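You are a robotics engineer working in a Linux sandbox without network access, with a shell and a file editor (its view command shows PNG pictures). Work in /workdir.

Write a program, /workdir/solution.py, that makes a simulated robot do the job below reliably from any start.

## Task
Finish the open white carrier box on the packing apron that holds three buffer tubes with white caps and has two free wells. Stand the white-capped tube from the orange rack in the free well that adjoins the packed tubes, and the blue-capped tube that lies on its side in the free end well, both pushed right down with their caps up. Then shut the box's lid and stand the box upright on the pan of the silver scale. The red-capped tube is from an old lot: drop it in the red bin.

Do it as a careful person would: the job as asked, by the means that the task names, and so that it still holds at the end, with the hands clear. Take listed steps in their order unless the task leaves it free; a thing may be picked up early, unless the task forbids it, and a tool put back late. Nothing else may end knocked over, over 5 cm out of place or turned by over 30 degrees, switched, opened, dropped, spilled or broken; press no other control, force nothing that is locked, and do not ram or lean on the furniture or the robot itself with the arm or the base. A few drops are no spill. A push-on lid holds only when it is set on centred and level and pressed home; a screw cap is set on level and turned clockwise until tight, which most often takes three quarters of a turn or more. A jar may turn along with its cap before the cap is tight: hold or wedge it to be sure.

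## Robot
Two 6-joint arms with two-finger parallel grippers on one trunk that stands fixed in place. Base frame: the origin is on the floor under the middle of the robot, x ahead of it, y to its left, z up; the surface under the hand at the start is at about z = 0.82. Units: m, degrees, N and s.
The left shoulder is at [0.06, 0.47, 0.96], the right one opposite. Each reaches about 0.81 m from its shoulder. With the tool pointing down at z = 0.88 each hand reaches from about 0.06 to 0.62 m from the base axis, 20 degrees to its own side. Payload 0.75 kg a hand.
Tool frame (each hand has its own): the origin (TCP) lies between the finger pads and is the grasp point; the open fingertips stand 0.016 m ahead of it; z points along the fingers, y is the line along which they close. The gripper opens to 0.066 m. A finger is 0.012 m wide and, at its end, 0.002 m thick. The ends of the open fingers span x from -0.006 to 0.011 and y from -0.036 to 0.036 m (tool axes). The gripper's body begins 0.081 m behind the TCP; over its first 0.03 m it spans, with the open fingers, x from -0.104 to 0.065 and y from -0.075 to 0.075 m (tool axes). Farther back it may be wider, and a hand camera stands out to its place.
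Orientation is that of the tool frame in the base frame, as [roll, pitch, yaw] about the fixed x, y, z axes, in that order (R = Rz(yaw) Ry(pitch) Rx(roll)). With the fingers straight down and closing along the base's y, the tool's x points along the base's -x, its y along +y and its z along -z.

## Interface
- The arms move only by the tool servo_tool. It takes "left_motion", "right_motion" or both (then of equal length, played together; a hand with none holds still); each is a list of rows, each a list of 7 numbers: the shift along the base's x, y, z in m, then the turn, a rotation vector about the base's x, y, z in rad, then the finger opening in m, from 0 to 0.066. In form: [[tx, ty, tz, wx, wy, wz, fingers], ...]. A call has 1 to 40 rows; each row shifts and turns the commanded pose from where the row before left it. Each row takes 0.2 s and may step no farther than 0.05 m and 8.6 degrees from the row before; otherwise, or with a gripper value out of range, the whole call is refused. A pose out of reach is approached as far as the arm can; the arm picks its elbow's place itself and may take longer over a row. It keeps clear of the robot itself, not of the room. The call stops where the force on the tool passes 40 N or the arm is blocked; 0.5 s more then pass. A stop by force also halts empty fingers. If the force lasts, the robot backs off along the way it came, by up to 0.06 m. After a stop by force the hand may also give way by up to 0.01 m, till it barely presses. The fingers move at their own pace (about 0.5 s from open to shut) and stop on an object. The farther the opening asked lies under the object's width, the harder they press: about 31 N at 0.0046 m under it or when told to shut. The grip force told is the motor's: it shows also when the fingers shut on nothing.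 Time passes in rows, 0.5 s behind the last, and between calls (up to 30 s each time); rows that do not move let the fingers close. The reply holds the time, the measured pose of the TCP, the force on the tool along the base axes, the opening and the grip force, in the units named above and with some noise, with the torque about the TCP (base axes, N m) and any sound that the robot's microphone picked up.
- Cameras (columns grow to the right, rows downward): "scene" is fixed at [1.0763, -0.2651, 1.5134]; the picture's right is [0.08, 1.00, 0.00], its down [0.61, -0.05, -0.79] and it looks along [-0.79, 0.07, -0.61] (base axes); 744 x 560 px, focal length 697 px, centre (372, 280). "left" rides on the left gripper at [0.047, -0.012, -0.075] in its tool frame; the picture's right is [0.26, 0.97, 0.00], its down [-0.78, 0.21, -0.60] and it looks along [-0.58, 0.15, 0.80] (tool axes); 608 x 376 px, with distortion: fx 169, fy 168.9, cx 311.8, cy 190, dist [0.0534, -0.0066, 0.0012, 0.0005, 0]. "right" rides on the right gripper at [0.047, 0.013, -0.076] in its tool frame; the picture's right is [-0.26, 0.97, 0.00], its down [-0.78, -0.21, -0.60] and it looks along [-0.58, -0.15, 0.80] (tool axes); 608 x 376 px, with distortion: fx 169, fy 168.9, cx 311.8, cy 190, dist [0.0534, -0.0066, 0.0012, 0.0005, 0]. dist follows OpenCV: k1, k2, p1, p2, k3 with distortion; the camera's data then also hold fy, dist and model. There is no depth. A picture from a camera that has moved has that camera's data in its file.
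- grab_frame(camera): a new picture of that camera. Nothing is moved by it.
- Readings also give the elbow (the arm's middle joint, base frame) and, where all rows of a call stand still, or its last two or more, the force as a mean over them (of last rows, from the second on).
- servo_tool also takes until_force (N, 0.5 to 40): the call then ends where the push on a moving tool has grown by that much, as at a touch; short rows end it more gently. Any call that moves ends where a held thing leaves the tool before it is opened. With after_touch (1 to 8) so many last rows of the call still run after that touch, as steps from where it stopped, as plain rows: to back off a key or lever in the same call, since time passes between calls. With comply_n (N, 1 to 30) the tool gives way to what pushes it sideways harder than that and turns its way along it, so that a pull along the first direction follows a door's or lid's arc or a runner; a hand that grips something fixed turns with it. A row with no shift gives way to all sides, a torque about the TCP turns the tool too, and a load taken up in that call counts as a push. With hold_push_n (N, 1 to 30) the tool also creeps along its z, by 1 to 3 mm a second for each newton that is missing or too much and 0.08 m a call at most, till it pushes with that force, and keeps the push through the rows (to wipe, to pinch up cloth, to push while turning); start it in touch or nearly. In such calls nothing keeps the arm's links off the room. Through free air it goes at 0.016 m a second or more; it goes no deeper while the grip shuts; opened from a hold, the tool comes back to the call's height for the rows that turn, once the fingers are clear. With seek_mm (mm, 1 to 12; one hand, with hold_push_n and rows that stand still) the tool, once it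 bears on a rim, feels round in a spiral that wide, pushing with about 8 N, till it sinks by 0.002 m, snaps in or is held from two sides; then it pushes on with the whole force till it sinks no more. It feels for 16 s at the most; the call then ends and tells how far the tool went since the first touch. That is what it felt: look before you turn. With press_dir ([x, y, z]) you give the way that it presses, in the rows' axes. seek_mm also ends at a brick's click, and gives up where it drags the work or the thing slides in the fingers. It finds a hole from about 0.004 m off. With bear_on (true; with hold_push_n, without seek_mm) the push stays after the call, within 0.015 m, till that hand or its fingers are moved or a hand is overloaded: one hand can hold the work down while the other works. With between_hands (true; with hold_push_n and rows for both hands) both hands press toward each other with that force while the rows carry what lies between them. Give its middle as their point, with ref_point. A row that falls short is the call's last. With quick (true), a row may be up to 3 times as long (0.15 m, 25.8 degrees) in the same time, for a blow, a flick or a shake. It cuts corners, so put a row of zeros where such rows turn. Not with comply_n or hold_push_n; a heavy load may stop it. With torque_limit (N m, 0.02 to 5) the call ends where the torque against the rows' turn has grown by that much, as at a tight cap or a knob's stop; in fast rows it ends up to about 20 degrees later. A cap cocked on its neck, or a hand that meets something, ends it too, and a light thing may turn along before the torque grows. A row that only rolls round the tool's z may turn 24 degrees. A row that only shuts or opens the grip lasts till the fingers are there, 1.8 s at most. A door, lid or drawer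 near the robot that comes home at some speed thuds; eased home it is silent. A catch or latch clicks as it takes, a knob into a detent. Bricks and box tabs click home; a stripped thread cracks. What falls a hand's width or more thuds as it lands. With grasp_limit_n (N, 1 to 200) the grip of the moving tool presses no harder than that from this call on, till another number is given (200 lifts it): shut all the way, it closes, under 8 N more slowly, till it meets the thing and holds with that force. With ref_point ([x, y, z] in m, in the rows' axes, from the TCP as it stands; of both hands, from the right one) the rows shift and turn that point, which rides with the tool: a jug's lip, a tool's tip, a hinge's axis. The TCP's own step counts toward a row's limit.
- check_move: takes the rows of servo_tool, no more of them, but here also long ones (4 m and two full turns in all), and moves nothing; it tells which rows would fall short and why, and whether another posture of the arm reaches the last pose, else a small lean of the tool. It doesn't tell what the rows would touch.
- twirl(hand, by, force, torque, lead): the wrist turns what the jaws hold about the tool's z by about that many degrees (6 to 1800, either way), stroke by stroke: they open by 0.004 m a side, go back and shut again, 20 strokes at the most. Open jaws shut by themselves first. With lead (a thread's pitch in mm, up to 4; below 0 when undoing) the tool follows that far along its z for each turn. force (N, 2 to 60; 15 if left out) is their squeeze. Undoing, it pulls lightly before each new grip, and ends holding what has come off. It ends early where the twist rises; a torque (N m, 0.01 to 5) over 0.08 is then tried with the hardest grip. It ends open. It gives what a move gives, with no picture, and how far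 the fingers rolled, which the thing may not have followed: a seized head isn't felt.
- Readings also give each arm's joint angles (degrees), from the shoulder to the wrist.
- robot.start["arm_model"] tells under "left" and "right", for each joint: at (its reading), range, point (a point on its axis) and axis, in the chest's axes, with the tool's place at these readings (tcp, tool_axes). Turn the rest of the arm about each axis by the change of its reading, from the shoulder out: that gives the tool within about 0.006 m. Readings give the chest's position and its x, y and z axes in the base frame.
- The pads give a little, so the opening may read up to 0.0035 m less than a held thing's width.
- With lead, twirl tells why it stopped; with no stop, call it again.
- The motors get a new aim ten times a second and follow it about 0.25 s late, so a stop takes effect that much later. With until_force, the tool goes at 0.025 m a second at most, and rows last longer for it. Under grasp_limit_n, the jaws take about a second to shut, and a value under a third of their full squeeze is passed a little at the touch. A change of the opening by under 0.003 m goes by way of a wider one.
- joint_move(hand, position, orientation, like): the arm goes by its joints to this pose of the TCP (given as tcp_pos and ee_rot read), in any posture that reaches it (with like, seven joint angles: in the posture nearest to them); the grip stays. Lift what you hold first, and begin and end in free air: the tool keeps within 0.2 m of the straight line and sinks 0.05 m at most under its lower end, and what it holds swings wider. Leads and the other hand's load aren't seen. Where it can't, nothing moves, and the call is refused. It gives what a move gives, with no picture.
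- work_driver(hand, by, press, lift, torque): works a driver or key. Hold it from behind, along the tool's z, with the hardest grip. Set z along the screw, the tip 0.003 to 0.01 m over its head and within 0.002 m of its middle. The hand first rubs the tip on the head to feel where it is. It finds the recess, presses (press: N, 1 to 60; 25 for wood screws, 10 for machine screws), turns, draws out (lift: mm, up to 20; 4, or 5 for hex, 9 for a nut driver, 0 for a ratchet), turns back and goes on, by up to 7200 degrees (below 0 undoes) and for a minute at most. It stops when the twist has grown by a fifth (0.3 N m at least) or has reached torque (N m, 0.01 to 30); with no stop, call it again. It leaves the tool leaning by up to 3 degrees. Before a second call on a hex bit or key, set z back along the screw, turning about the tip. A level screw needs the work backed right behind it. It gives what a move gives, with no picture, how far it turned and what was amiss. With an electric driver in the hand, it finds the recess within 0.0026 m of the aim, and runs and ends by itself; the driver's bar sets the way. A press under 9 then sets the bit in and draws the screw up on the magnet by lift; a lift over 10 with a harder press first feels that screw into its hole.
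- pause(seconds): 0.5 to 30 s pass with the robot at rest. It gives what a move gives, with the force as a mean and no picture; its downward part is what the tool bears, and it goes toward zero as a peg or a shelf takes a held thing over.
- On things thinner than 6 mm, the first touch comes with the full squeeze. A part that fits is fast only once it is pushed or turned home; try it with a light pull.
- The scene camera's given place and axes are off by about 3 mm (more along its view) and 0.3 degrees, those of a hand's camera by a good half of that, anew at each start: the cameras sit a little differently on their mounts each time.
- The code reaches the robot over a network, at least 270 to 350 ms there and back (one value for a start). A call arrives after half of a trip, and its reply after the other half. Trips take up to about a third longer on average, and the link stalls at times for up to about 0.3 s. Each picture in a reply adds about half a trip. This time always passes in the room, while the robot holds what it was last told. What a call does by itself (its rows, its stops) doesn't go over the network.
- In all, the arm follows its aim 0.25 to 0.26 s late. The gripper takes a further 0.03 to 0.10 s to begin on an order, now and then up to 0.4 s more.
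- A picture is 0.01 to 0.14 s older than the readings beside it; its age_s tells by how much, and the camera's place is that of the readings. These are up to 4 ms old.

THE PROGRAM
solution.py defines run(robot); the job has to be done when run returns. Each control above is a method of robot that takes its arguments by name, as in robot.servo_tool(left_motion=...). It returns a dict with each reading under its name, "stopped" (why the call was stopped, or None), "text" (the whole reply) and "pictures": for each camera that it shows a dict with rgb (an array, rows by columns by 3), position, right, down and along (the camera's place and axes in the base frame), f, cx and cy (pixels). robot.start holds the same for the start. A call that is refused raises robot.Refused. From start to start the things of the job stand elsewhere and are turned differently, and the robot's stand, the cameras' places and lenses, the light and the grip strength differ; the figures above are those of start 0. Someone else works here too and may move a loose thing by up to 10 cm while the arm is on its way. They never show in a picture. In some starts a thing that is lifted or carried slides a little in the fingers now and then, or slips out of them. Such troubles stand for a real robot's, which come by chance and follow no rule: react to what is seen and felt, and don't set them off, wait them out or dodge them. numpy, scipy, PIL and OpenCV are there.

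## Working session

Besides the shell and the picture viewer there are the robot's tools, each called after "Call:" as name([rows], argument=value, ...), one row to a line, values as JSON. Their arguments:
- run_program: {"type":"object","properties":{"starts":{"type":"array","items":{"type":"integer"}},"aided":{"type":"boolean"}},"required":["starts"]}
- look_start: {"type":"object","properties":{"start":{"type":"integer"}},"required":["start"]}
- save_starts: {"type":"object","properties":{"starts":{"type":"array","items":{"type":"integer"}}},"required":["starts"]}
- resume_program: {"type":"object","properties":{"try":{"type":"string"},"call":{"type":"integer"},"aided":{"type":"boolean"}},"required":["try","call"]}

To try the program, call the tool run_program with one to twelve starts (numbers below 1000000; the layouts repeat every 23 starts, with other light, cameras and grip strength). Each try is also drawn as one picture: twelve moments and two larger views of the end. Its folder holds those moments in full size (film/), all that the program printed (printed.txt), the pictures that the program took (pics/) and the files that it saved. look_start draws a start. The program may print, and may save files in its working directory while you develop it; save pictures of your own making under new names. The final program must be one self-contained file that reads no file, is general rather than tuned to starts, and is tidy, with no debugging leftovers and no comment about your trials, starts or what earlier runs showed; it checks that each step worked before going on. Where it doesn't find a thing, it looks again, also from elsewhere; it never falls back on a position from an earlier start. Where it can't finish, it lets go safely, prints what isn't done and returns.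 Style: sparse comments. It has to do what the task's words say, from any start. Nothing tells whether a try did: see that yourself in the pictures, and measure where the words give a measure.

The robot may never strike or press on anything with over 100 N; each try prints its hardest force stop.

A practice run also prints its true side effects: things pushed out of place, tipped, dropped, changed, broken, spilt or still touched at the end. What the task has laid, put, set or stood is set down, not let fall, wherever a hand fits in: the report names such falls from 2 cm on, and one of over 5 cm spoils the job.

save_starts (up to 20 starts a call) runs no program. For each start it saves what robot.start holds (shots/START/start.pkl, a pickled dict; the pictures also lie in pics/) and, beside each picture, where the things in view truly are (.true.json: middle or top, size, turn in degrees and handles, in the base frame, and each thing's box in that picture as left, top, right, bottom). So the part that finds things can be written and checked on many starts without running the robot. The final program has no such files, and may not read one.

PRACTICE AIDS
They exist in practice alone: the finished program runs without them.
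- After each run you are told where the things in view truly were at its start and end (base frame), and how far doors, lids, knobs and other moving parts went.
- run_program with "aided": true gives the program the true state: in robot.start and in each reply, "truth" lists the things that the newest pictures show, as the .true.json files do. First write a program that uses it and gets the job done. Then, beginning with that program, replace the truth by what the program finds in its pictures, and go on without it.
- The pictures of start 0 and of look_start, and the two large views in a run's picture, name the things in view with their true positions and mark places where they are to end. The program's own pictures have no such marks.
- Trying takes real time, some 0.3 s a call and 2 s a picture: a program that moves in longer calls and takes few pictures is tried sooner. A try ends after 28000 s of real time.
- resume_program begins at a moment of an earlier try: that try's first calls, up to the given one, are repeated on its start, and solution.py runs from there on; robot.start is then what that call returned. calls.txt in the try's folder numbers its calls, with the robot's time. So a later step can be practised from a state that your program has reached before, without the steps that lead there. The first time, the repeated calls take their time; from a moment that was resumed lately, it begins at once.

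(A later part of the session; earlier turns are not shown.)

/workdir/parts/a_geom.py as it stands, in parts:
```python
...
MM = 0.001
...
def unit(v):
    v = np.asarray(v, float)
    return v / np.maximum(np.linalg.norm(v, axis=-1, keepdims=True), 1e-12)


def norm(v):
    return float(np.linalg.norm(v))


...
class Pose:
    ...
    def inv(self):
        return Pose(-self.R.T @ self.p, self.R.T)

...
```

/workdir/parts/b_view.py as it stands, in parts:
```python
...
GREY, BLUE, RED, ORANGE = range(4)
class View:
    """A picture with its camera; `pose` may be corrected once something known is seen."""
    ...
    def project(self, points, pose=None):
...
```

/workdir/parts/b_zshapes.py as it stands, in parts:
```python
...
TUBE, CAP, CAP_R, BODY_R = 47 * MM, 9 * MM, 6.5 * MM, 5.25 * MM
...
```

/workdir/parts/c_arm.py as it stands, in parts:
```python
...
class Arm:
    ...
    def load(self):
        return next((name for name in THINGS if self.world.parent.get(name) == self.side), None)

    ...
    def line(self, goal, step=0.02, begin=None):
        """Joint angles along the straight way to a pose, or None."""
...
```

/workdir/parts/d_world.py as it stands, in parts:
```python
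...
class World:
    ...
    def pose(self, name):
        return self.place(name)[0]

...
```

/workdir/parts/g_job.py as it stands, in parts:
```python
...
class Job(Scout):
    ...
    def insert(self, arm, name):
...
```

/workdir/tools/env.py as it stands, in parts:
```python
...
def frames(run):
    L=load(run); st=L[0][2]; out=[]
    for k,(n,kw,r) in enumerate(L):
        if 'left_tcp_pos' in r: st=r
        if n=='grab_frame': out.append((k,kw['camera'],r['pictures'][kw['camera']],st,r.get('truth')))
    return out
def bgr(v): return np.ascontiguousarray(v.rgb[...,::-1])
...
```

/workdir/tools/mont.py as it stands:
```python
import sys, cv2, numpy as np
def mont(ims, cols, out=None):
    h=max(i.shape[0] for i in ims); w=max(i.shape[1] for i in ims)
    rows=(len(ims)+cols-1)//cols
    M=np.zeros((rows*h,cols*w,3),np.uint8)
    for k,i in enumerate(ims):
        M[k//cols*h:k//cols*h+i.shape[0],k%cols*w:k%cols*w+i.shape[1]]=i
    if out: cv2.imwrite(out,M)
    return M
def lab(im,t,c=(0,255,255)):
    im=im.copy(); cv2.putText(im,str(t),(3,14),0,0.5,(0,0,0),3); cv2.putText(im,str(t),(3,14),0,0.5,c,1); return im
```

```bash
cd /workdir; grep -v "route" runs/019_start2/notes.txt | cut -c1-260 | head -150; cat tools/rec.py tools/tr.py tools/env.py
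```

```text
  see 0 l left 0.85/0.85 n54 [0.6 0.3 0.6 -0.1 0.0 0.1]  
  see 0 r right 0.87/0.83 n54 [1.4 -0.3 -4.1 0.1 -0.0 -0.1]  
HUNT 0 s rack 0.66 (0.641 -0.222 86) | 0.66 (0.641 -0.222 -94) | 0.34 (0.637 -0.273 86) | 0.34 (0.637 -0.273 -94)
  see 0 s rack 0.76/0.75 n134 [2.4 0.3 -5.3 0.0 0.4 -0.1]  
HUNT 0 s bin 0.49 (0.290 -0.433 28) | 0.41 (0.289 -0.431 -152) | 0.28 (0.265 -0.426 -62) | 0.22 (0.265 -0.426 118)
  see 0 s bin 0.63/0.63 n85 [1.0 4.4 -0.6 -0.0 -0.1 -0.2]  
HUNT 0 s spare box 0.74 (0.545 -0.052 0) | 0.51 (0.575 0.208 0) | 0.50 (0.545 -0.052 -180) | 0.40 (0.545 -0.052 -179)
  see 0 s spare box 0.83/0.83 n132 [-0.7 -0.9 1.1 0.1 0.1 0.0]  
HUNT 0 s scale 0.43 (0.560 0.423 180) | 0.29 (0.561 0.525 -3) | 0.25 (0.596 0.642 -1) | 0.25 (0.553 0.433 -86)
PLAN look there 123.93 ['left', '']
PLAN look there 97.92 ['left', '']
PLAN look there 0.83 ['left', '']
HUNT 3 l scale 0.21 (0.335 -0.204 -95) | 0.17 (0.334 -0.082 81) | 0.15 (0.349 -0.079 74) | 0.09 (0.334 -0.092 116)
PLAN look there 0.41 ['left', '']
  see 5 l rack 0.50/0.49 n134 [-19.7 17.9 -5.2 -0.6 -0.9 -3.1]  
HUNT 5 l scale 0.25 (0.474 0.014 -1) | 0.16 (0.451 0.037 20) | 0.16 (0.473 -0.043 -1) | 0.16 (0.472 0.023 2)
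PLAN look there 0.47 ['right', '']
HUNT 8 r scale 0.44 (0.354 -0.233 -1) | 0.36 (0.354 -0.233 -1) | 0.15 (0.480 0.070 0) | 0.13 (0.354 -0.196 -2)
PLAN look there 0.22 ['right', '']
  see 10 r rack 0.56/0.54 n134 [1.7 -13.9 -1.8 -0.9 0.4 0.3]  
HUNT 10 r scale 0.42 (0.343 -0.231 -1) | 0.25 (0.343 -0.231 -1) | 0.24 (0.342 -0.230 -0) | 0.14 (0.344 -0.193 -3)
  see 10 r scale 0.47/0.47 n125 [-0.0 -0.1 2.0 0.0 0.3 -0.0]  
PLAN look there 0.99 ['right', '']
  see 12 r scale 0.44/0.43 n126 [-3.1 -1.6 0.9 -0.2 0.1 0.6]  
HUNT 12 r box 0.51 (0.403 0.030 -0) | 0.33 (0.398 0.030 -4) | 0.26 (0.403 0.030 179) | 0.13 (0.376 0.053 -74)
PLAN look there 1.27 ['left', '']
HUNT 15 l box 0.63 (0.405 0.034 -0) | 0.47 (0.405 0.035 -0) | 0.41 (0.405 0.034 179) | 0.33 (0.406 0.065 180)
  see 15 l box 0.62/0.62 n204 [-0.0 0.1 2.0 -0.3 -0.1 0.1]  
STEP pack 15 90.0
PLAN look there 2.02 ['right', '']
  see 18 r rack 0.54/0.52 n134 [5.9 3.4 3.2 0.2 -0.7 -0.4]  
holes [-0.35 -0.43 -0.37 -0.44 -0.34 -0.41 -0.33 -0.38 -0.38  0.73] 0.66490364
  see 18 r white 0.33/0.33 n67 [0.5 0.1 0.2 -0.0 0.2 -0.0]  
PLAN take the white-capped tube 0.04 ['right', 'h50 l45', '']
  see 20 r rack 0.55/0.55 n82 [2.6 1.7 0.1 0.3 -0.4 0.1]  
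  see 20 r white 0.37/0.36 n70 [0.7 0.3 0.5 -0.1 0.1 -0.0]  
  see 22 r rack 0.47/0.46 n87 [-0.5 0.2 0.8 -0.4 -0.1 0.1]  
  see 22 r white 0.29/0.28 n69 [0.4 0.4 0.4 0.1 0.1 0.0]  REJECT
  see 22 r rack 0.48/0.48 n87 [-0.1 0.1 0.1 -0.3 -0.0 0.0]  
  see 24 r rack 0.52/0.52 n89 [-0.3 0.2 0.4 -0.2 0.1 -0.0]  
  see 24 r white 0.41/0.39 n69 [0.5 0.5 0.3 0.3 -0.2 0.0]  
    miss r [-1.9 -4.4 7.9] 
    miss r [0.3 0.1 -0.7] 
gripped 0.0112 [3.2 0.1 10.3]
  see 28 r rack 0.50/0.50 n80 [-0.0 0.7 -0.4 0.1 -0.0 0.3]  
  see 28 r white 0.46/0.46 n48 [-0.2 -0.1 -0.2 0.2 0.5 0.0]  
held [3.4 -0.0 10.2] 45.39922732342631
PLAN put the white-capped tube in 0.04 [0]
  see 30 r box 0.70/0.68 n147 [-4.5 -7.3 0.6 -0.1 0.5 -0.2]  
  see 30 r white 0.58/0.49 n56 [-2.5 -0.5 -3.7 -3.5 -41.8 0.0] wide 
tip [27.3 1.3 75.0] [-40.4   3.2] held [7.8 -0.5 11.1] [([0.4, 0.019, 0.91], 3, -137.0)] [([0.4, 0.03, 0.845], 0, -90.0), ([0.417, 0.03, 0.883], 120.0, None)]
PLAN watch the box 0.92 ['', -80, 37, 180, 0.2]
  see 32 l box 0.67/0.66 n187 [2.1 0.8 -0.4 0.2 0.2 0.7]  
  see 35 r box 0.55/0.55 n159 [0.1 -0.9 0.6 -0.2 0.1 -0.0]  
  see 35 l box 0.69/0.69 n187 [0.1 0.1 -0.1 0.1 0.1 0.1]  
  see 35 r white 0.47/0.46 n79 [-3.8 0.2 -1.9 -3.6 3.0 -0.0] wide 
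  see 35 l white 0.37/0.36 n72 [3.3 0.1 -3.4 0.9 -16.6 0.0] wide REJECT
tip [-4.4 -0.1 64.4] [-0.5  2.8] held [11.7 -0.5 12.7] [([0.392, 0.018, 0.915], 38, -129.0)] [([0.4, 0.03, 0.845], 0, -90.0), ([0.417, 0.03, 0.883], 120.0, None)]
  see 38 r box 0.51/0.51 n193 [-0.3 -0.2 -0.2 -0.2 -0.1 -0.1]  
  see 38 l box 0.62/0.62 n184 [-0.1 0.0 0.1 0.0 0.1 0.0]  
  see 38 r white 0.45/0.45 n77 [-0.1 0.1 0.1 -0.3 0.0 -0.0]  
  see 38 l white 0.37/0.37 n57 [0.4 -0.0 -0.1 0.0 -0.0 0.0]  REJECT
tip [0.5 -2.0 38.5] [-2.4  0.7] held [11.7 -0.4 12.6] [([0.396, 0.015, 0.89], 37, -129.0)] [([0.4, 0.03, 0.845], 0, -90.0), ([0.417, 0.03, 0.883], 120.0, None)]
    miss r [-0.2 0.2 4.0] 
    miss r [0.1 0.3 -0.0] 
  see 42 r box 0.52/0.52 n191 [0.2 -0.2 0.2 -0.1 0.2 -0.0]  
  see 42 l box 0.64/0.64 n183 [0.4 0.1 -0.0 0.1 0.3 -0.1]  
  see 42 r white 0.44/0.44 n76 [-0.0 0.1 -0.0 -0.2 0.1 -0.0]  
  see 42 l white 0.37/0.36 n59 [1.3 0.0 -2.3 0.0 0.5 0.1]  REJECT
tip [-0.2 0.3 35.3] [-2.9 -0. ] held [11.7 -0.4 12.7] [([0.395, 0.017, 0.887], 36, -129.0)] [([0.4, 0.03, 0.846], 1, -90.0), ([0.418, 0.03, 0.883], 119.3, None)]
  see 45 r box 0.08/0.07 n190 [0.4 0.4 0.3 0.0 0.1 -0.0]  REJECT
  see 45 l box 0.20/0.18 n177 [4.7 1.9 -0.1 -0.1 0.0 -0.8] wide REJECT
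TROUBLE Lost('the box is not where it was') 45
PLAN look there 2.62 ['left', '']
  see 47 l scale 0.60/0.58 n93 [3.8 3.3 -3.4 0.2 -0.3 0.1]  
HUNT 47 l box 0.30 (0.676 0.230 -178) | 0.13 (0.681 0.153 -179) | 0.07 (0.696 0.203 94) | 0.06 (0.531 0.175 89)
PLAN look there 1.83 ['left', '']
HUNT 49 l box 0.02 (0.466 -0.287 145) | 0.01 (0.482 -0.330 174) | -0.01 (0.471 -0.317 -135) | -0.02 (0.449 -0.321 123)
PLAN look there 191.29 ['left', '']
PLAN look there 0.42 ['left', '']
HUNT 51 l box -0.01 (0.386 0.036 180) | -0.02 (0.407 0.058 178) | -0.02 (0.442 0.063 -178) | -0.02 (0.415 0.064 -92)
PLAN look there 2.71 ['left', '']
  see 53 l rack 0.47/0.47 n122 [-2.4 1.8 0.6 0.1 0.0 -0.2]  
HUNT 53 l box 0.04 (0.577 0.217 180) | 0.00 (0.600 0.513 -113) | -0.01 (0.542 0.190 79) | -0.05 (0.610 0.516 -92)
PLAN look there 4085.25 ['left', '']
PLAN look there inf ['left', '']
PLAN look there 0.42 ['left', '']
HUNT 55 l box 0.04 (0.443 0.095 -178) | 0.03 (0.443 0.083 -178) | -0.04 (0.415 0.098 -82) | -0.04 (0.420 0.096 159)
PLAN look there 2.71 ['left', '']
HUNT 57 l box 0.16 (0.716 0.176 53) | 0.13 (0.706 0.219 143) | 0.09 (0.679 0.200 -124) | 0.08 (0.657 0.156 143)
PLAN look there inf ['left', '']
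PLAN look there inf ['left', '']
import pickle, numpy as np
np.set_printoptions(suppress=True,linewidth=170,precision=4)
class Rec:
    def __init__(s,robot):
        s._r=robot; s.start=robot.start; s.Refused=robot.Refused; s.truth=robot.start.get('truth')
        s.f=open('log.pkl','wb'); s.put(('start',{},robot.start)); s.n=0
    def put(s,x): pickle.dump(x,s.f); s.f.flush()
    def __getattr__(s,n):
        def f(**kw):
            r=getattr(s._r,n)(**kw); s.put((n,kw,r)); s.n+=1
            if r.get('truth'): s.truth=r['truth']
            return r
        return f
def load(run):
    f=open(run+'/log.pkl','rb'); out=[]
    while True:
        try: out.append(pickle.load(f))
        except EOFError: return out
_log=[]
def note(*a):
    if not _log: _log.append(open('notes.txt','w'))
    print(*a,file=_log[0],flush=True)
import sys,glob,cv2
sys.path.insert(0,'/workdir/tools')
from mont import mont
run,pat=sys.argv[1],sys.argv[2]; lo,hi=(int(sys.argv[3]),int(sys.argv[4])) if len(sys.argv)>4 else (0,9999); size=int(sys.argv[5]) if len(sys.argv)>5 else 300
import re
fs=[f for f in sorted(glob.glob(f'/workdir/runs/{run}*/tr/*.jpg')) if re.search(pat,f.split('/')[-1]) and lo<=int(f.split('/')[-1][:3])<=hi]
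cols=1800//size
if len(fs)>cols*4: fs=[fs[round(i*(len(fs)-1)/(cols*4-1))] for i in range(cols*4)]
mont([cv2.resize(cv2.imread(f),(size,size),interpolation=cv2.INTER_AREA) for f in fs],min(cols,len(fs)),'/workdir/v/a.png')
import sys,glob,pickle,json,time; sys.path.insert(0,'/workdir/tools')
from rec import load
from mont import mont,lab
for _f in sorted(glob.glob('/workdir/parts/*.py')): exec(compile(open(_f).read(),_f,'exec'))
def start(i): return pickle.load(open(f'/workdir/shots/{i}/start.pkl','rb'))
def readpose(s,h): return Pose(s[h+'_tcp_pos'],Rotation.from_euler('xyz',s[h+'_ee_rot'],degrees=True).as_matrix())
def frames(run):
    L=load(run); st=L[0][2]; out=[]
    for k,(n,kw,r) in enumerate(L):
        if 'left_tcp_pos' in r: st=r
        if n=='grab_frame': out.append((k,kw['camera'],r['pictures'][kw['camera']],st,r.get('truth')))
    return out
def bgr(v): return np.ascontiguousarray(v.rgb[...,::-1])
def overlay(v,items,k=4,pad=25,size=None):
    """items: (shape,pose,colour)"""
    pts=[(in_picture(v,p,s(p.inv@v.pose.p))[1],c) for s,p,c in items]
    allp=np.vstack([p for p,c in pts]+[np.zeros((0,2))])
    if not len(allp): allp=np.array([[300,180.]])
    c=(allp.min(0)+allp.max(0))/2; half=(allp.max(0)-allp.min(0)).max()/2+pad
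    size=size or 480; k=size/(2*half)
    M=np.array([[k,0,size/2-k*c[0]],[0,k,size/2-k*c[1]]])
    im=cv2.warpAffine(bgr(v),M,(size,size),flags=cv2.INTER_CUBIC)
    for p,col in pts:
        for u in p: cv2.circle(im,tuple(np.round((M@[*u,1])*16).astype(int)),20,col,-1,cv2.LINE_AA,4)
    return im
def tlist(T): return T['things'] if isinstance(T,dict) else T
def truebox(T):
    t=[t for t in tlist(T) if t['name']=='carrier box' and abs(t['foot_top_z'][0]-.826)>.002 and t['centre'][0]<.52][0]
    return flat(*t['centre'][:2],t['foot_top_z'][0],t['yaw']+90)
def rect(v,P,z,w,h,k=3000,grid=True):
    xs=(np.arange(int(w*k))+.5)/k-w/2; ys=(np.arange(int(h*k))+.5)/k-h/2
    g=np.stack(np.meshgrid(xs,-ys),-1); g=np.dstack([g,np.full(g.shape[:2],z)])
    px=v.project(P@g).astype(np.float32)
    im=cv2.remap(bgr(v),px,None,cv2.INTER_CUBIC)
    if grid:
      for i in range(-10,11):
        for j in range(-10,11):
            cv2.circle(im,(int((w/2+i*.01)*k),int((h/2+j*.01)*k)),1 if i and j else 2,(255,0,0),-1)
    return im
def moved(shape,P):
    def f(eye):
        r=shape(P.inv@eye).copy(); r[:,:3]=P@r[:,:3]; r[:,3:6]=r[:,3:6]@P.R.T; r[:,6:9]=r[:,6:9]@P.R.T; return r
    return f
def world_shape(by):
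    S=[moved(box_shape(),flat(.4,by,.82,0)),moved(box_shape(0),flat(.55,by-.08,.826,0)),moved(rack_shape,flat(.6453,by-.2448,.82,86)),moved(scale_shape,flat(.35,by-.26,.82,0))]
    return lambda eye: np.vstack([s(eye) for s in S])
def carried(cov,source,target):
    A=carrier(source,target); return A@cov@A.T
```

```bash
cd /workdir; grep -v "route\|miss\|  see" runs/019_start4/notes.txt | cut -c1-260; ls runs/019_start4 runs/019_start4/hunt
```

```text
HUNT 0 s rack 0.59 (0.636 -0.117 86) | 0.59 (0.636 -0.117 -94) | 0.18 (0.333 -0.317 -94) | 0.18 (0.333 -0.317 86)
HUNT 0 s bin 0.54 (0.362 -0.348 -4) | 0.51 (0.362 -0.347 176) | 0.45 (0.363 -0.350 177) | 0.31 (0.345 -0.329 -94)
HUNT 0 s spare box 0.71 (0.541 0.053 0) | 0.61 (0.541 0.056 -179) | 0.52 (0.570 0.311 0) | 0.44 (0.542 0.010 0)
HUNT 0 s scale 0.61 (0.341 -0.126 -0) | 0.32 (0.551 0.478 -89) | 0.22 (0.488 0.653 90) | 0.20 (0.336 -0.268 -93)
PLAN look there 0.88 ['right', '']
HUNT 3 r box 0.48 (0.395 0.131 1) | 0.25 (0.394 0.131 179) | 0.22 (0.395 0.160 180) | 0.00 (0.347 -0.061 -91)
PLAN look there 1.16 ['left', '']
HUNT 6 l box 0.67 (0.405 0.130 1) | 0.32 (0.405 0.145 1) | 0.32 (0.406 0.130 -179) | 0.28 (0.420 0.132 -180)
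STEP pack 6 52.9
PLAN look there 2.56 ['right', '']
holes [-0.48 -0.48 -0.43 -0.49 -0.4  -0.48 -0.4  -0.49 -0.43  0.64] 0.69294745
PLAN take the white-capped tube 0.80 ['right', 'h60 l55', '']
gripped 0.0114 [5.4 -0.1 11.2]
held [3.6 -0.0 10.1] 58.4947462246511
PLAN put the white-capped tube in 0.36 [20]
tip [5.9 -0.3 64.7] [-2.9 -0.1] held [3.7 -0.1 10.0] [([0.405, 0.114, 0.907], 6, -127.0)] [([0.4, 0.13, 0.845], 0, -90.0), ([0.417, 0.13, 0.883], 120.3, None)]
PLAN watch the box 0.57 ['', -100, 50, -135, 0.16]
tip [0.5 -1.4 58.2] [-4.3 -0.2] held [4.1 -0.2 9.5] [([0.399, 0.113, 0.901], 6, -129.0)] [([0.4, 0.13, 0.845], 0, -90.0), ([0.418, 0.13, 0.883], 122.8, None)]
tip [1.0 -0.7 47.5] [-3.  -0.5] held [4.0 -0.2 9.6] [([0.4, 0.114, 0.891], 4, -130.0)] [([0.4, 0.13, 0.845], 0, -90.0), ([0.418, 0.13, 0.883], 122.8, None)]
tip [0.2 -0.4 35.1] [-3.2 -0.2] held [4.0 -0.2 9.6] [([0.399, 0.115, 0.878], 4, -129.0)] [([0.4, 0.13, 0.845], 0, -90.0), ([0.418, 0.13, 0.883], 122.8, None)]
tip [0.1 1.0 34.4] [-3.2 -0.6] held [3.9 -0.2 9.5] [([0.4, 0.118, 0.877], 4, -129.0)] [([0.401, 0.132, 0.845], 0, -90.0), ([0.419, 0.132, 0.883], 122.8, None)]
tip [0.2 0.9 60.4] [-2.7  0. ] held [4.0 -0.3 9.5] [([0.401, 0.118, 0.903], 4, -129.0)] [([0.401, 0.132, 0.845], 0, -90.0), ([0.419, 0.132, 0.883], 122.8, None)]
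tip [-2.0 -0.3 42.0] [-2.8  0.1] held [4.0 -0.3 9.5] [([0.399, 0.117, 0.885], 4, -129.0)] [([0.401, 0.132, 0.845], 0, -90.0), ([0.419, 0.132, 0.883], 122.8, None)]
tip [-0.1 0.0 36.0] [-3.1 -0.1] held [3.9 -0.3 9.5] [([0.4, 0.117, 0.879], 4, -129.0)] [([0.401, 0.132, 0.845], 0, -90.0), ([0.419, 0.132, 0.883], 122.8, None)]
tip [0.0 -0.3 27.5] [-3.  0.] held [3.8 -0.3 9.5] [([0.4, 0.117, 0.87], 4, -129.0)] [([0.401, 0.132, 0.845], 0, -90.0), ([0.419, 0.132, 0.883], 122.8, None)]
IN after 2
PLAN look there 0.71 ['left', '']
SEATED 0.7553380532697215 [0.2 0.4 1.8 -0.1 0.1 0.0] [([0.402, 0.118, 0.845], 0, -131.0)] [([0.401, 0.133, 0.845], 0, -90.0), ([0.419, 0.133, 0.883], 122.8, None)]
STEP pack 67 201.3
HUNT 69 s blue-capped tube 0.58 (0.431 -0.046 -80) | 0.47 (0.430 -0.046 86) | 0.44 (0.430 -0.046 2) | 0.40 (0.430 -0.045 -118)
PLAN look there 2.12 ['right', '']
HUNT 71 r blue-capped tube 0.21 (0.428 -0.045 -74) | 0.07 (0.428 -0.044 89) | 0.05 (0.427 -0.047 -98) | 0.02 (0.429 -0.048 41)
PLAN look there 0.93 ['right', '']
HUNT 73 r blue-capped tube 0.15 (0.434 -0.046 -82) | -0.02 (0.433 -0.049 61) | -0.05 (0.433 -0.051 20) | -0.06 (0.435 -0.050 -31)
PLAN look there 0.46 ['left', '']
HUNT 76 l blue-capped tube 0.05 (0.430 -0.053 20) | 0.05 (0.431 -0.047 -74) | -0.00 (0.432 -0.055 180) | -0.03 (0.426 -0.047 -107)
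PLAN look there 0.47 ['right', '']
HUNT 79 r blue-capped tube 0.46 (0.431 -0.047 -85) | 0.36 (0.431 -0.046 -52) | 0.29 (0.431 -0.046 158) | 0.28 (0.431 -0.048 81)
PLAN look there 0.29 ['left', '']
HUNT 82 l blue-capped tube 
PLAN look there 0.30 ['right', '']
HUNT 85 r blue-capped tube 0.53 (0.427 -0.046 -87) | 0.39 (0.427 -0.046 -13) | 0.39 (0.427 -0.047 98) | 0.34 (0.427 -0.046 -58)
PLAN look there 4.08 ['right', '']
HUNT 87 r blue-capped tube 0.03 (0.429 -0.046 1) | -0.01 (0.429 -0.045 169) | -0.02 (0.429 -0.047 -76) | -0.02 (0.429 -0.047 130)
PLAN look there 3.35 ['left', '']
HUNT 90 l blue-capped tube 
PLAN look there 3.06 ['right', '']
HUNT 93 r blue-capped tube 0.02 (0.535 -0.290 -165) | 0.02 (0.532 -0.291 -23) | 0.01 (0.397 -0.386 -154) | -0.01 (0.535 -0.292 -128)
PLAN look there 3.22 ['left', '']
HUNT 96 l blue-capped tube 0.09 (0.659 0.597 137) | 0.08 (0.656 0.590 96) | 0.07 (0.655 0.593 -62) | 0.07 (0.653 0.592 -139)
PLAN look there 2.92 ['right', '']
HUNT 99 r blue-capped tube 0.10 (0.464 -0.328 142) | 0.07 (0.559 -0.238 -22) | 0.03 (0.558 -0.236 153) | 0.02 (0.558 -0.236 -163)
runs/019_start4:
calls.txt
film
film.png
hunt
hunts.pkl
log.pkl
notes.txt
pics
printed.txt
seen.pkl
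solution.py
tr

runs/019_start4/hunt:
000_003_s_rack.jpg
000_005_s_bin.jpg
000_007_s_sparebox.jpg
000_009_s_scale.jpg
003_012_r_box.jpg
006_013_l_box.jpg
069_064_s_blue.jpg
071_066_r_blue.jpg
073_069_r_blue.jpg
076_072_l_blue.jpg
079_074_r_blue.jpg
082_077_l_blue.jpg
085_079_r_blue.jpg
087_081_r_blue.jpg
090_083_l_blue.jpg
093_085_r_blue.jpg
096_086_l_blue.jpg
099_088_r_blue.jpg
```

```bash
cd /workdir; python tools/tr.py 019_start2 white 18 45 360; cp v/a.png v/b.png; python - <<'E'
import sys; sys.path.insert(0,'tools')
from mont import mont
import cv2,glob
fs=sorted(glob.glob('runs/019_start4/hunt/*blue.jpg'))
fs=[fs[i] for i in (1,2,3,4,6,7)]
mont([cv2.imread(f) for f in fs],3,'v/a.png')
E
```

```text
(no output)
```

View /workdir/v/b.png

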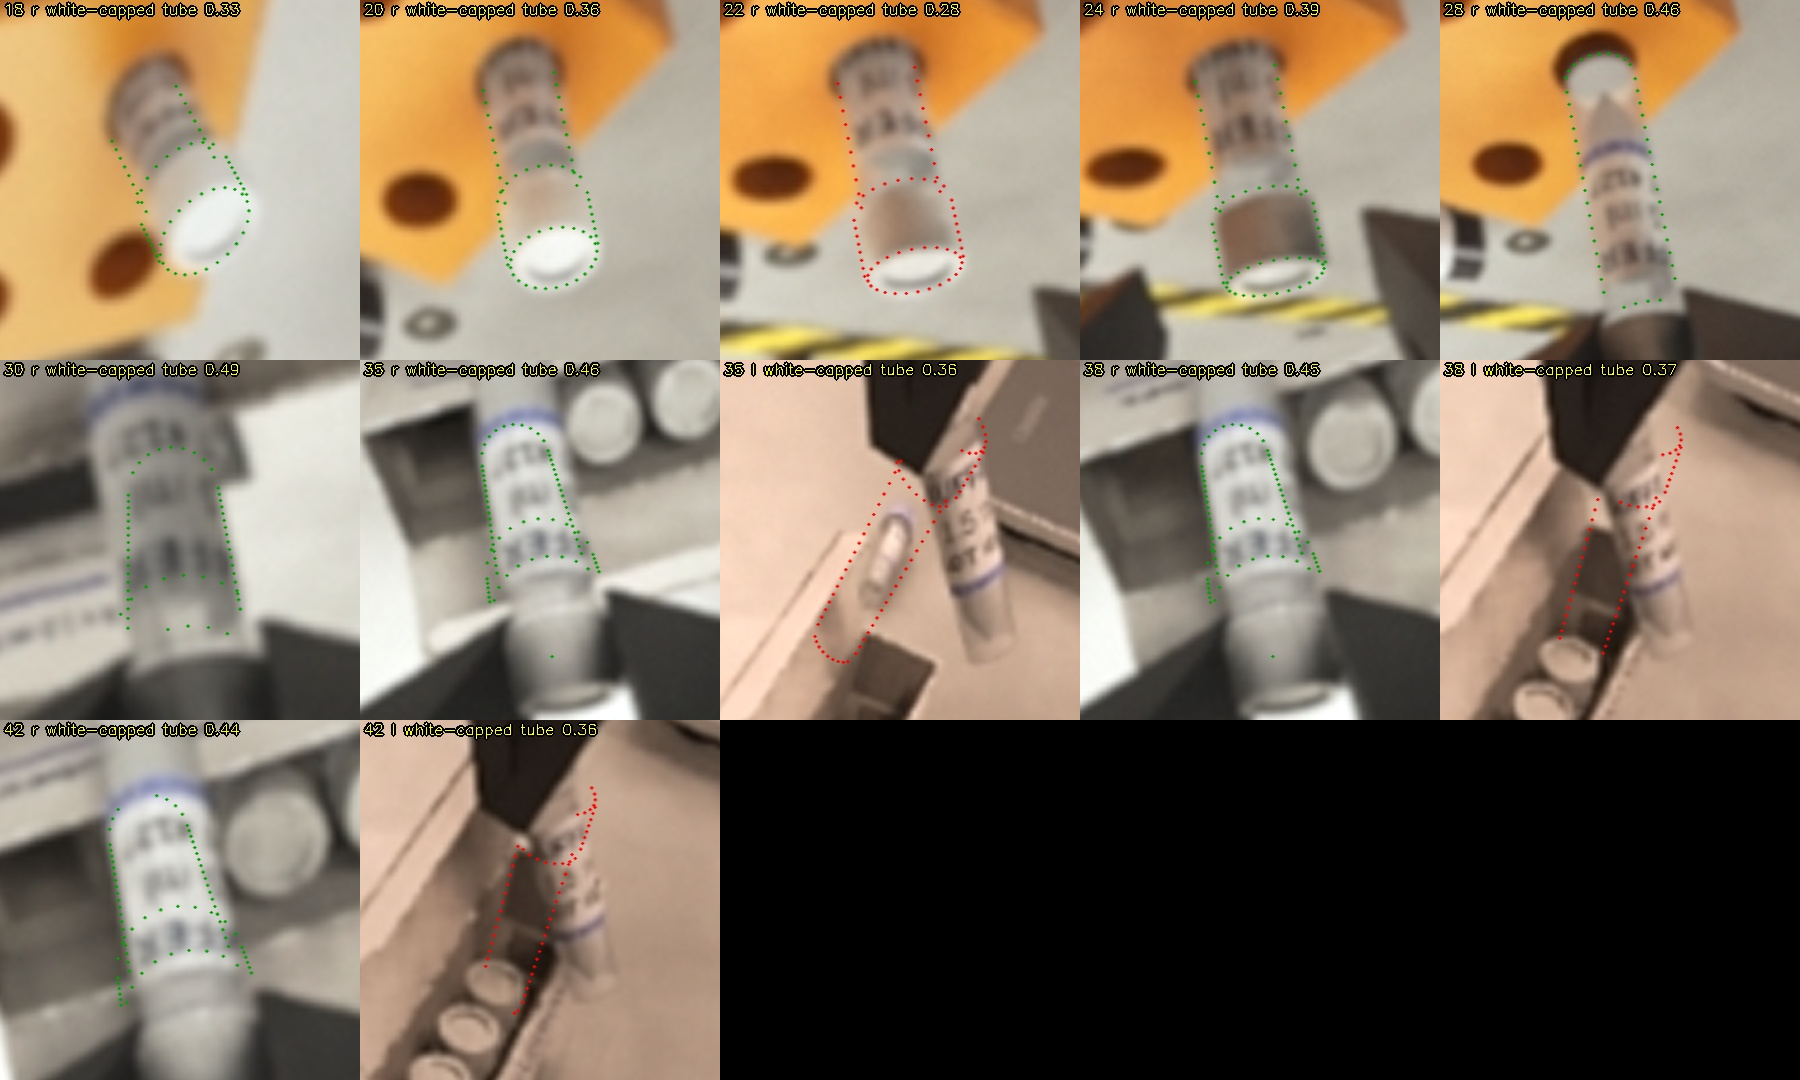

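View /workdir/v/a.png

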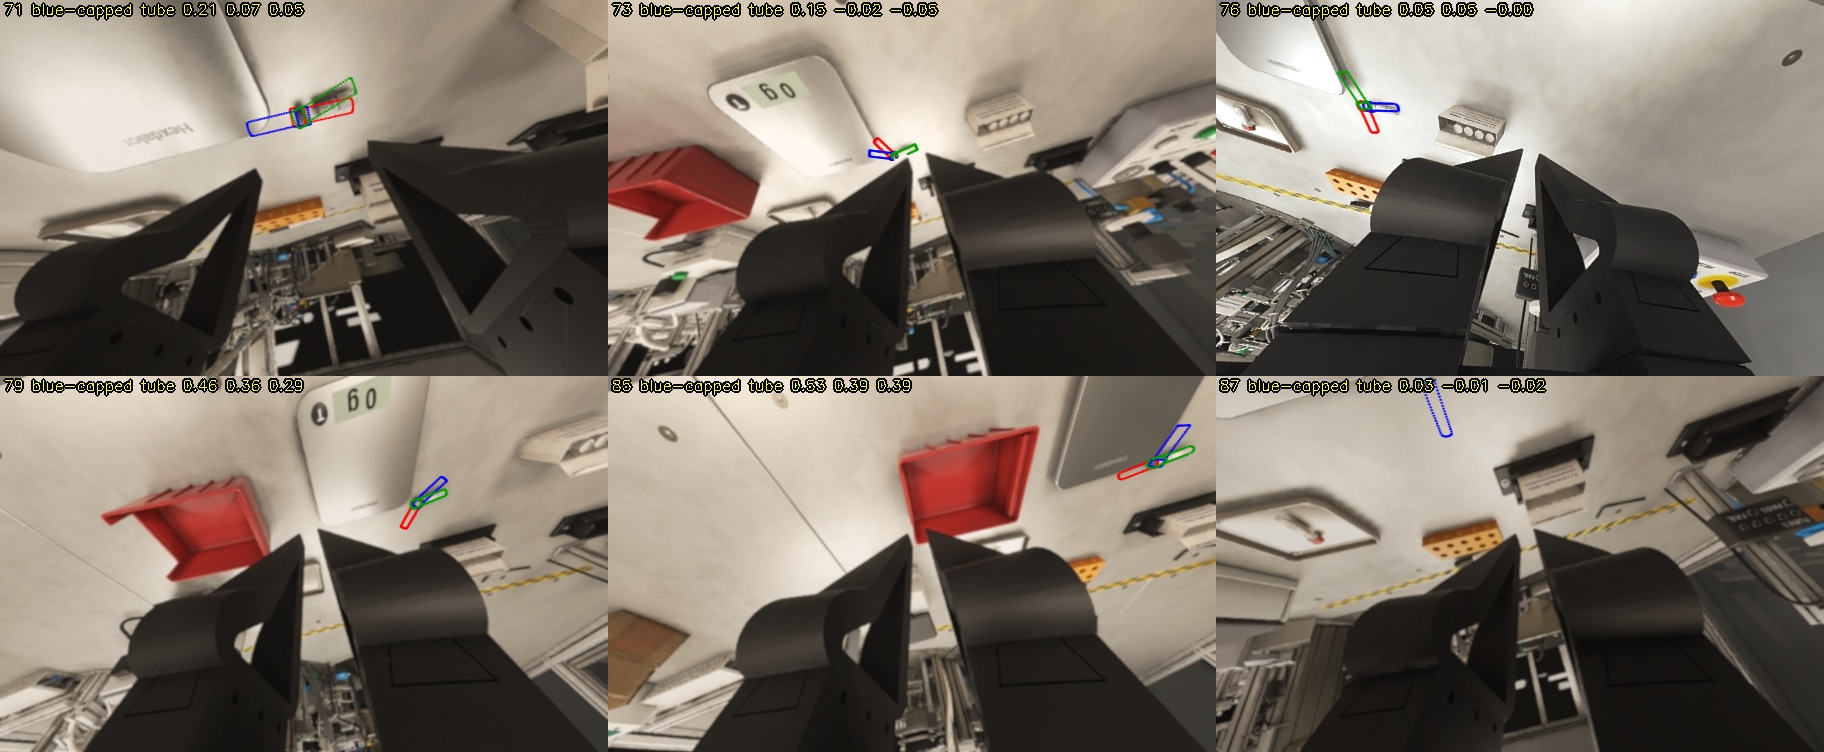

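```bash
cd /workdir; cat > t6.py <<'E'
exec(open('tools/env.py').read())
run='runs/019_start4'
F={k:(c,p) for k,c,p,st,tr in frames(run)}
ims=[]
for k,(u,v) in ((69,(None,None)),(71,(320,110)),(73,(295,152)),(76,(160,105)),(79,(428,122)),(85,(560,82))):
    c,p=F[k]; V=View(p)
    if u is None: u,v=V.project(np.array([.433,-.035,.826]))
    u,v=int(u),int(v); r=45
    crop=lambda im: cv2.resize(im[v-r:v+r,u-r:u+r],(300,300),interpolation=cv2.INTER_CUBIC)
    ims.append((crop(bgr(V)),cv2.cvtColor(np.clip((crop(V.channels[BLUE])-np.median(V.channels[BLUE][v-r:v+r,u-r:u+r]))*200+128,0,255).astype(np.uint8),cv2.COLOR_GRAY2BGR)))
mont([a for a,b in ims]+[b for a,b in ims],6,'v/a.png')
E
python t6.py
```

```text
(no output)
```

View /workdir/v/a.png

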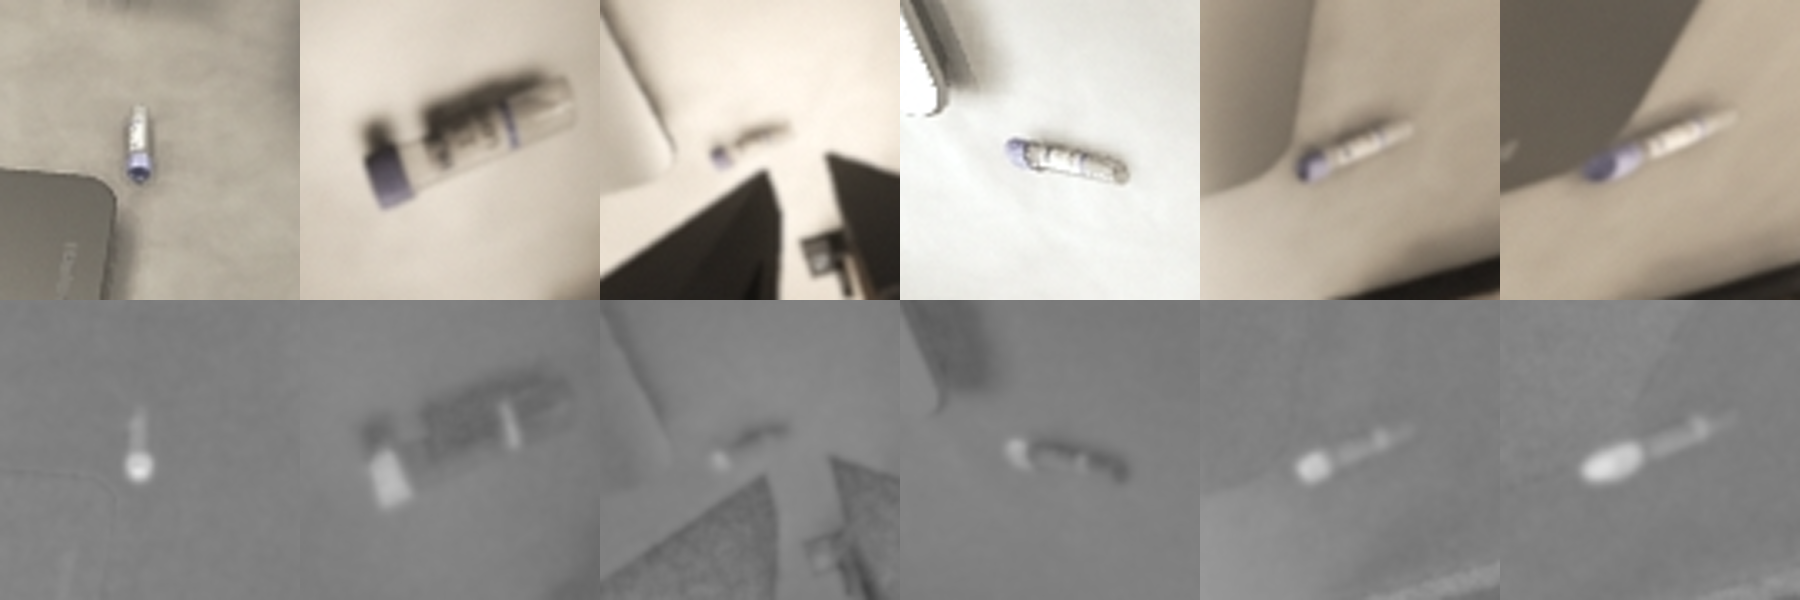

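```bash
cd /workdir; cat >> tools/env.py <<'E'
def seen(run):
    f=open(run+'/seen.pkl','rb'); out=[]
    while True:
        try: out.append(pickle.load(f))
        except EOFError: return out
def pics(run):
    L=load(run); P={}
    for k,(n,kw,r) in enumerate(L):
        for c,p in (r.get('pictures') or {}).items(): P[k,c+' camera']=p
    return P
def seen_views(run,pat,least=-9):
    P=pics(run)
    for k,cam,name,merit,vp,fp,free in seen(run):
        if pat in name and merit>least:
            ks=[j for j in range(k,max(k-4,-1),-1) if (j,cam) in P]
            if not ks: continue
            V=View(P[ks[0],cam]); V.pose=Pose(*vp); V.camera=cam; V.free=np.unpackbits(free)[:V.height*V.width].reshape(V.height,V.width)
            yield k,V,name,merit,Pose(*fp)
E
cat > t6.py <<'E'
exec(open('tools/env.py').read())
ims=[]
for run in sorted(glob.glob('runs/01[2-9]*')):
    import os
    if not os.path.exists(run+'/seen.pkl'): continue
    L=[x for x in seen_views(run,'tube',0.45)]
    L=[x for x in L if x[1].camera[0]!='s']
    for k,V,name,merit,P in L[::max(1,len(L)//5)]:
        eye=P.inv@V.pose.p; a=unit(eye*(1,1,0)); s=np.cross(Z,a)
        zs=np.arange(0.008,-0.047,-0.000125); th=np.radians(np.linspace(-80,80,80))
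        pts=BODY_R*(np.cos(th)[None,:,None]*a+np.sin(th)[None,:,None]*s)+zs[:,None,None]*Z
        px=V.project(P@pts).astype(np.float32)
        im=cv2.remap(bgr(V),px,None,cv2.INTER_CUBIC)
        for z in range(0,-45,-5): cv2.line(im,(0,int((0.008-z*MM)/.000125)),(8,int((0.008-z*MM)/.000125)),(0,0,255),1)
        b=cv2.remap(V.channels[BLUE],px,None,cv2.INTER_CUBIC)[:,25:55].mean(1); m=(zs<-0.02)&(zs>-0.036)
        print(run[5:],k,V.camera[0],name[:4],'%.2f'%merit,'ring %.1f'%(zs[m][b[m].argmax()]*1e3),'h %.2f'%(b[m].max()-np.median(b[m])),'fwhm %.1f'%(.125*((b[m]-np.median(b[m]))>.5*(b[m].max()-np.median(b[m]))).sum()),'dist %.0f'%(norm(eye)*1e3))
        ims.append(im)
print(len(ims))
mont(ims[:44],22,'v/a.png')
E
python t6.py
```

```text
017_start2 95 r blue 0.54 ring -29.1 h 0.20 fwhm 2.8 dist 151
017_start2 97 r red- 0.68 ring -28.5 h 0.32 fwhm 2.0 dist 147
017_start20 21 l whit 0.51 ring -21.3 h 1.23 fwhm 5.4 dist 152
017_start20 23 l blue 0.59 ring -29.0 h 0.19 fwhm 2.6 dist 141
017_start20 50 r red- 0.67 ring -28.6 h 0.34 fwhm 1.9 dist 148
018_start4 41 l whit 0.68 ring -28.3 h 0.31 fwhm 2.2 dist 154
018_start4 57 r whit 0.54 ring -29.0 h 0.24 fwhm 1.9 dist 98
018_start4 65 l whit 0.83 ring -35.9 h 0.04 fwhm 1.8 dist 135
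018_start4 84 l whit 0.55 ring -30.3 h 0.02 fwhm 1.5 dist 142
018_start4 90 l whit 0.73 ring -35.9 h 0.03 fwhm 1.5 dist 126
018_start4 108 r whit 0.46 ring -26.6 h 0.04 fwhm 3.0 dist 97
019_start2 28 r whit 0.46 ring -28.1 h 0.33 fwhm 2.4 dist 93
019_start2 30 r whit 0.49 ring -20.0 h 0.00 fwhm 3.8 dist 92
019_start2 35 r whit 0.46 ring -35.9 h 0.03 fwhm 1.1 dist 92
019_start2 38 r whit 0.45 ring -35.9 h 0.03 fwhm 1.1 dist 92
019_start4 24 r whit 0.57 ring -29.1 h 0.33 fwhm 2.1 dist 96
019_start4 32 r whit 0.67 ring -29.1 h 0.28 fwhm 2.1 dist 95
019_start4 39 l whit 0.82 ring -28.6 h 0.10 fwhm 4.0 dist 146
019_start4 45 r whit 0.51 ring -29.0 h 0.31 fwhm 2.1 dist 95
019_start4 48 l whit 0.84 ring -28.5 h 0.13 fwhm 3.4 dist 140
019_start4 59 r whit 0.67 ring -35.6 h 0.08 fwhm 2.2 dist 95
21
```

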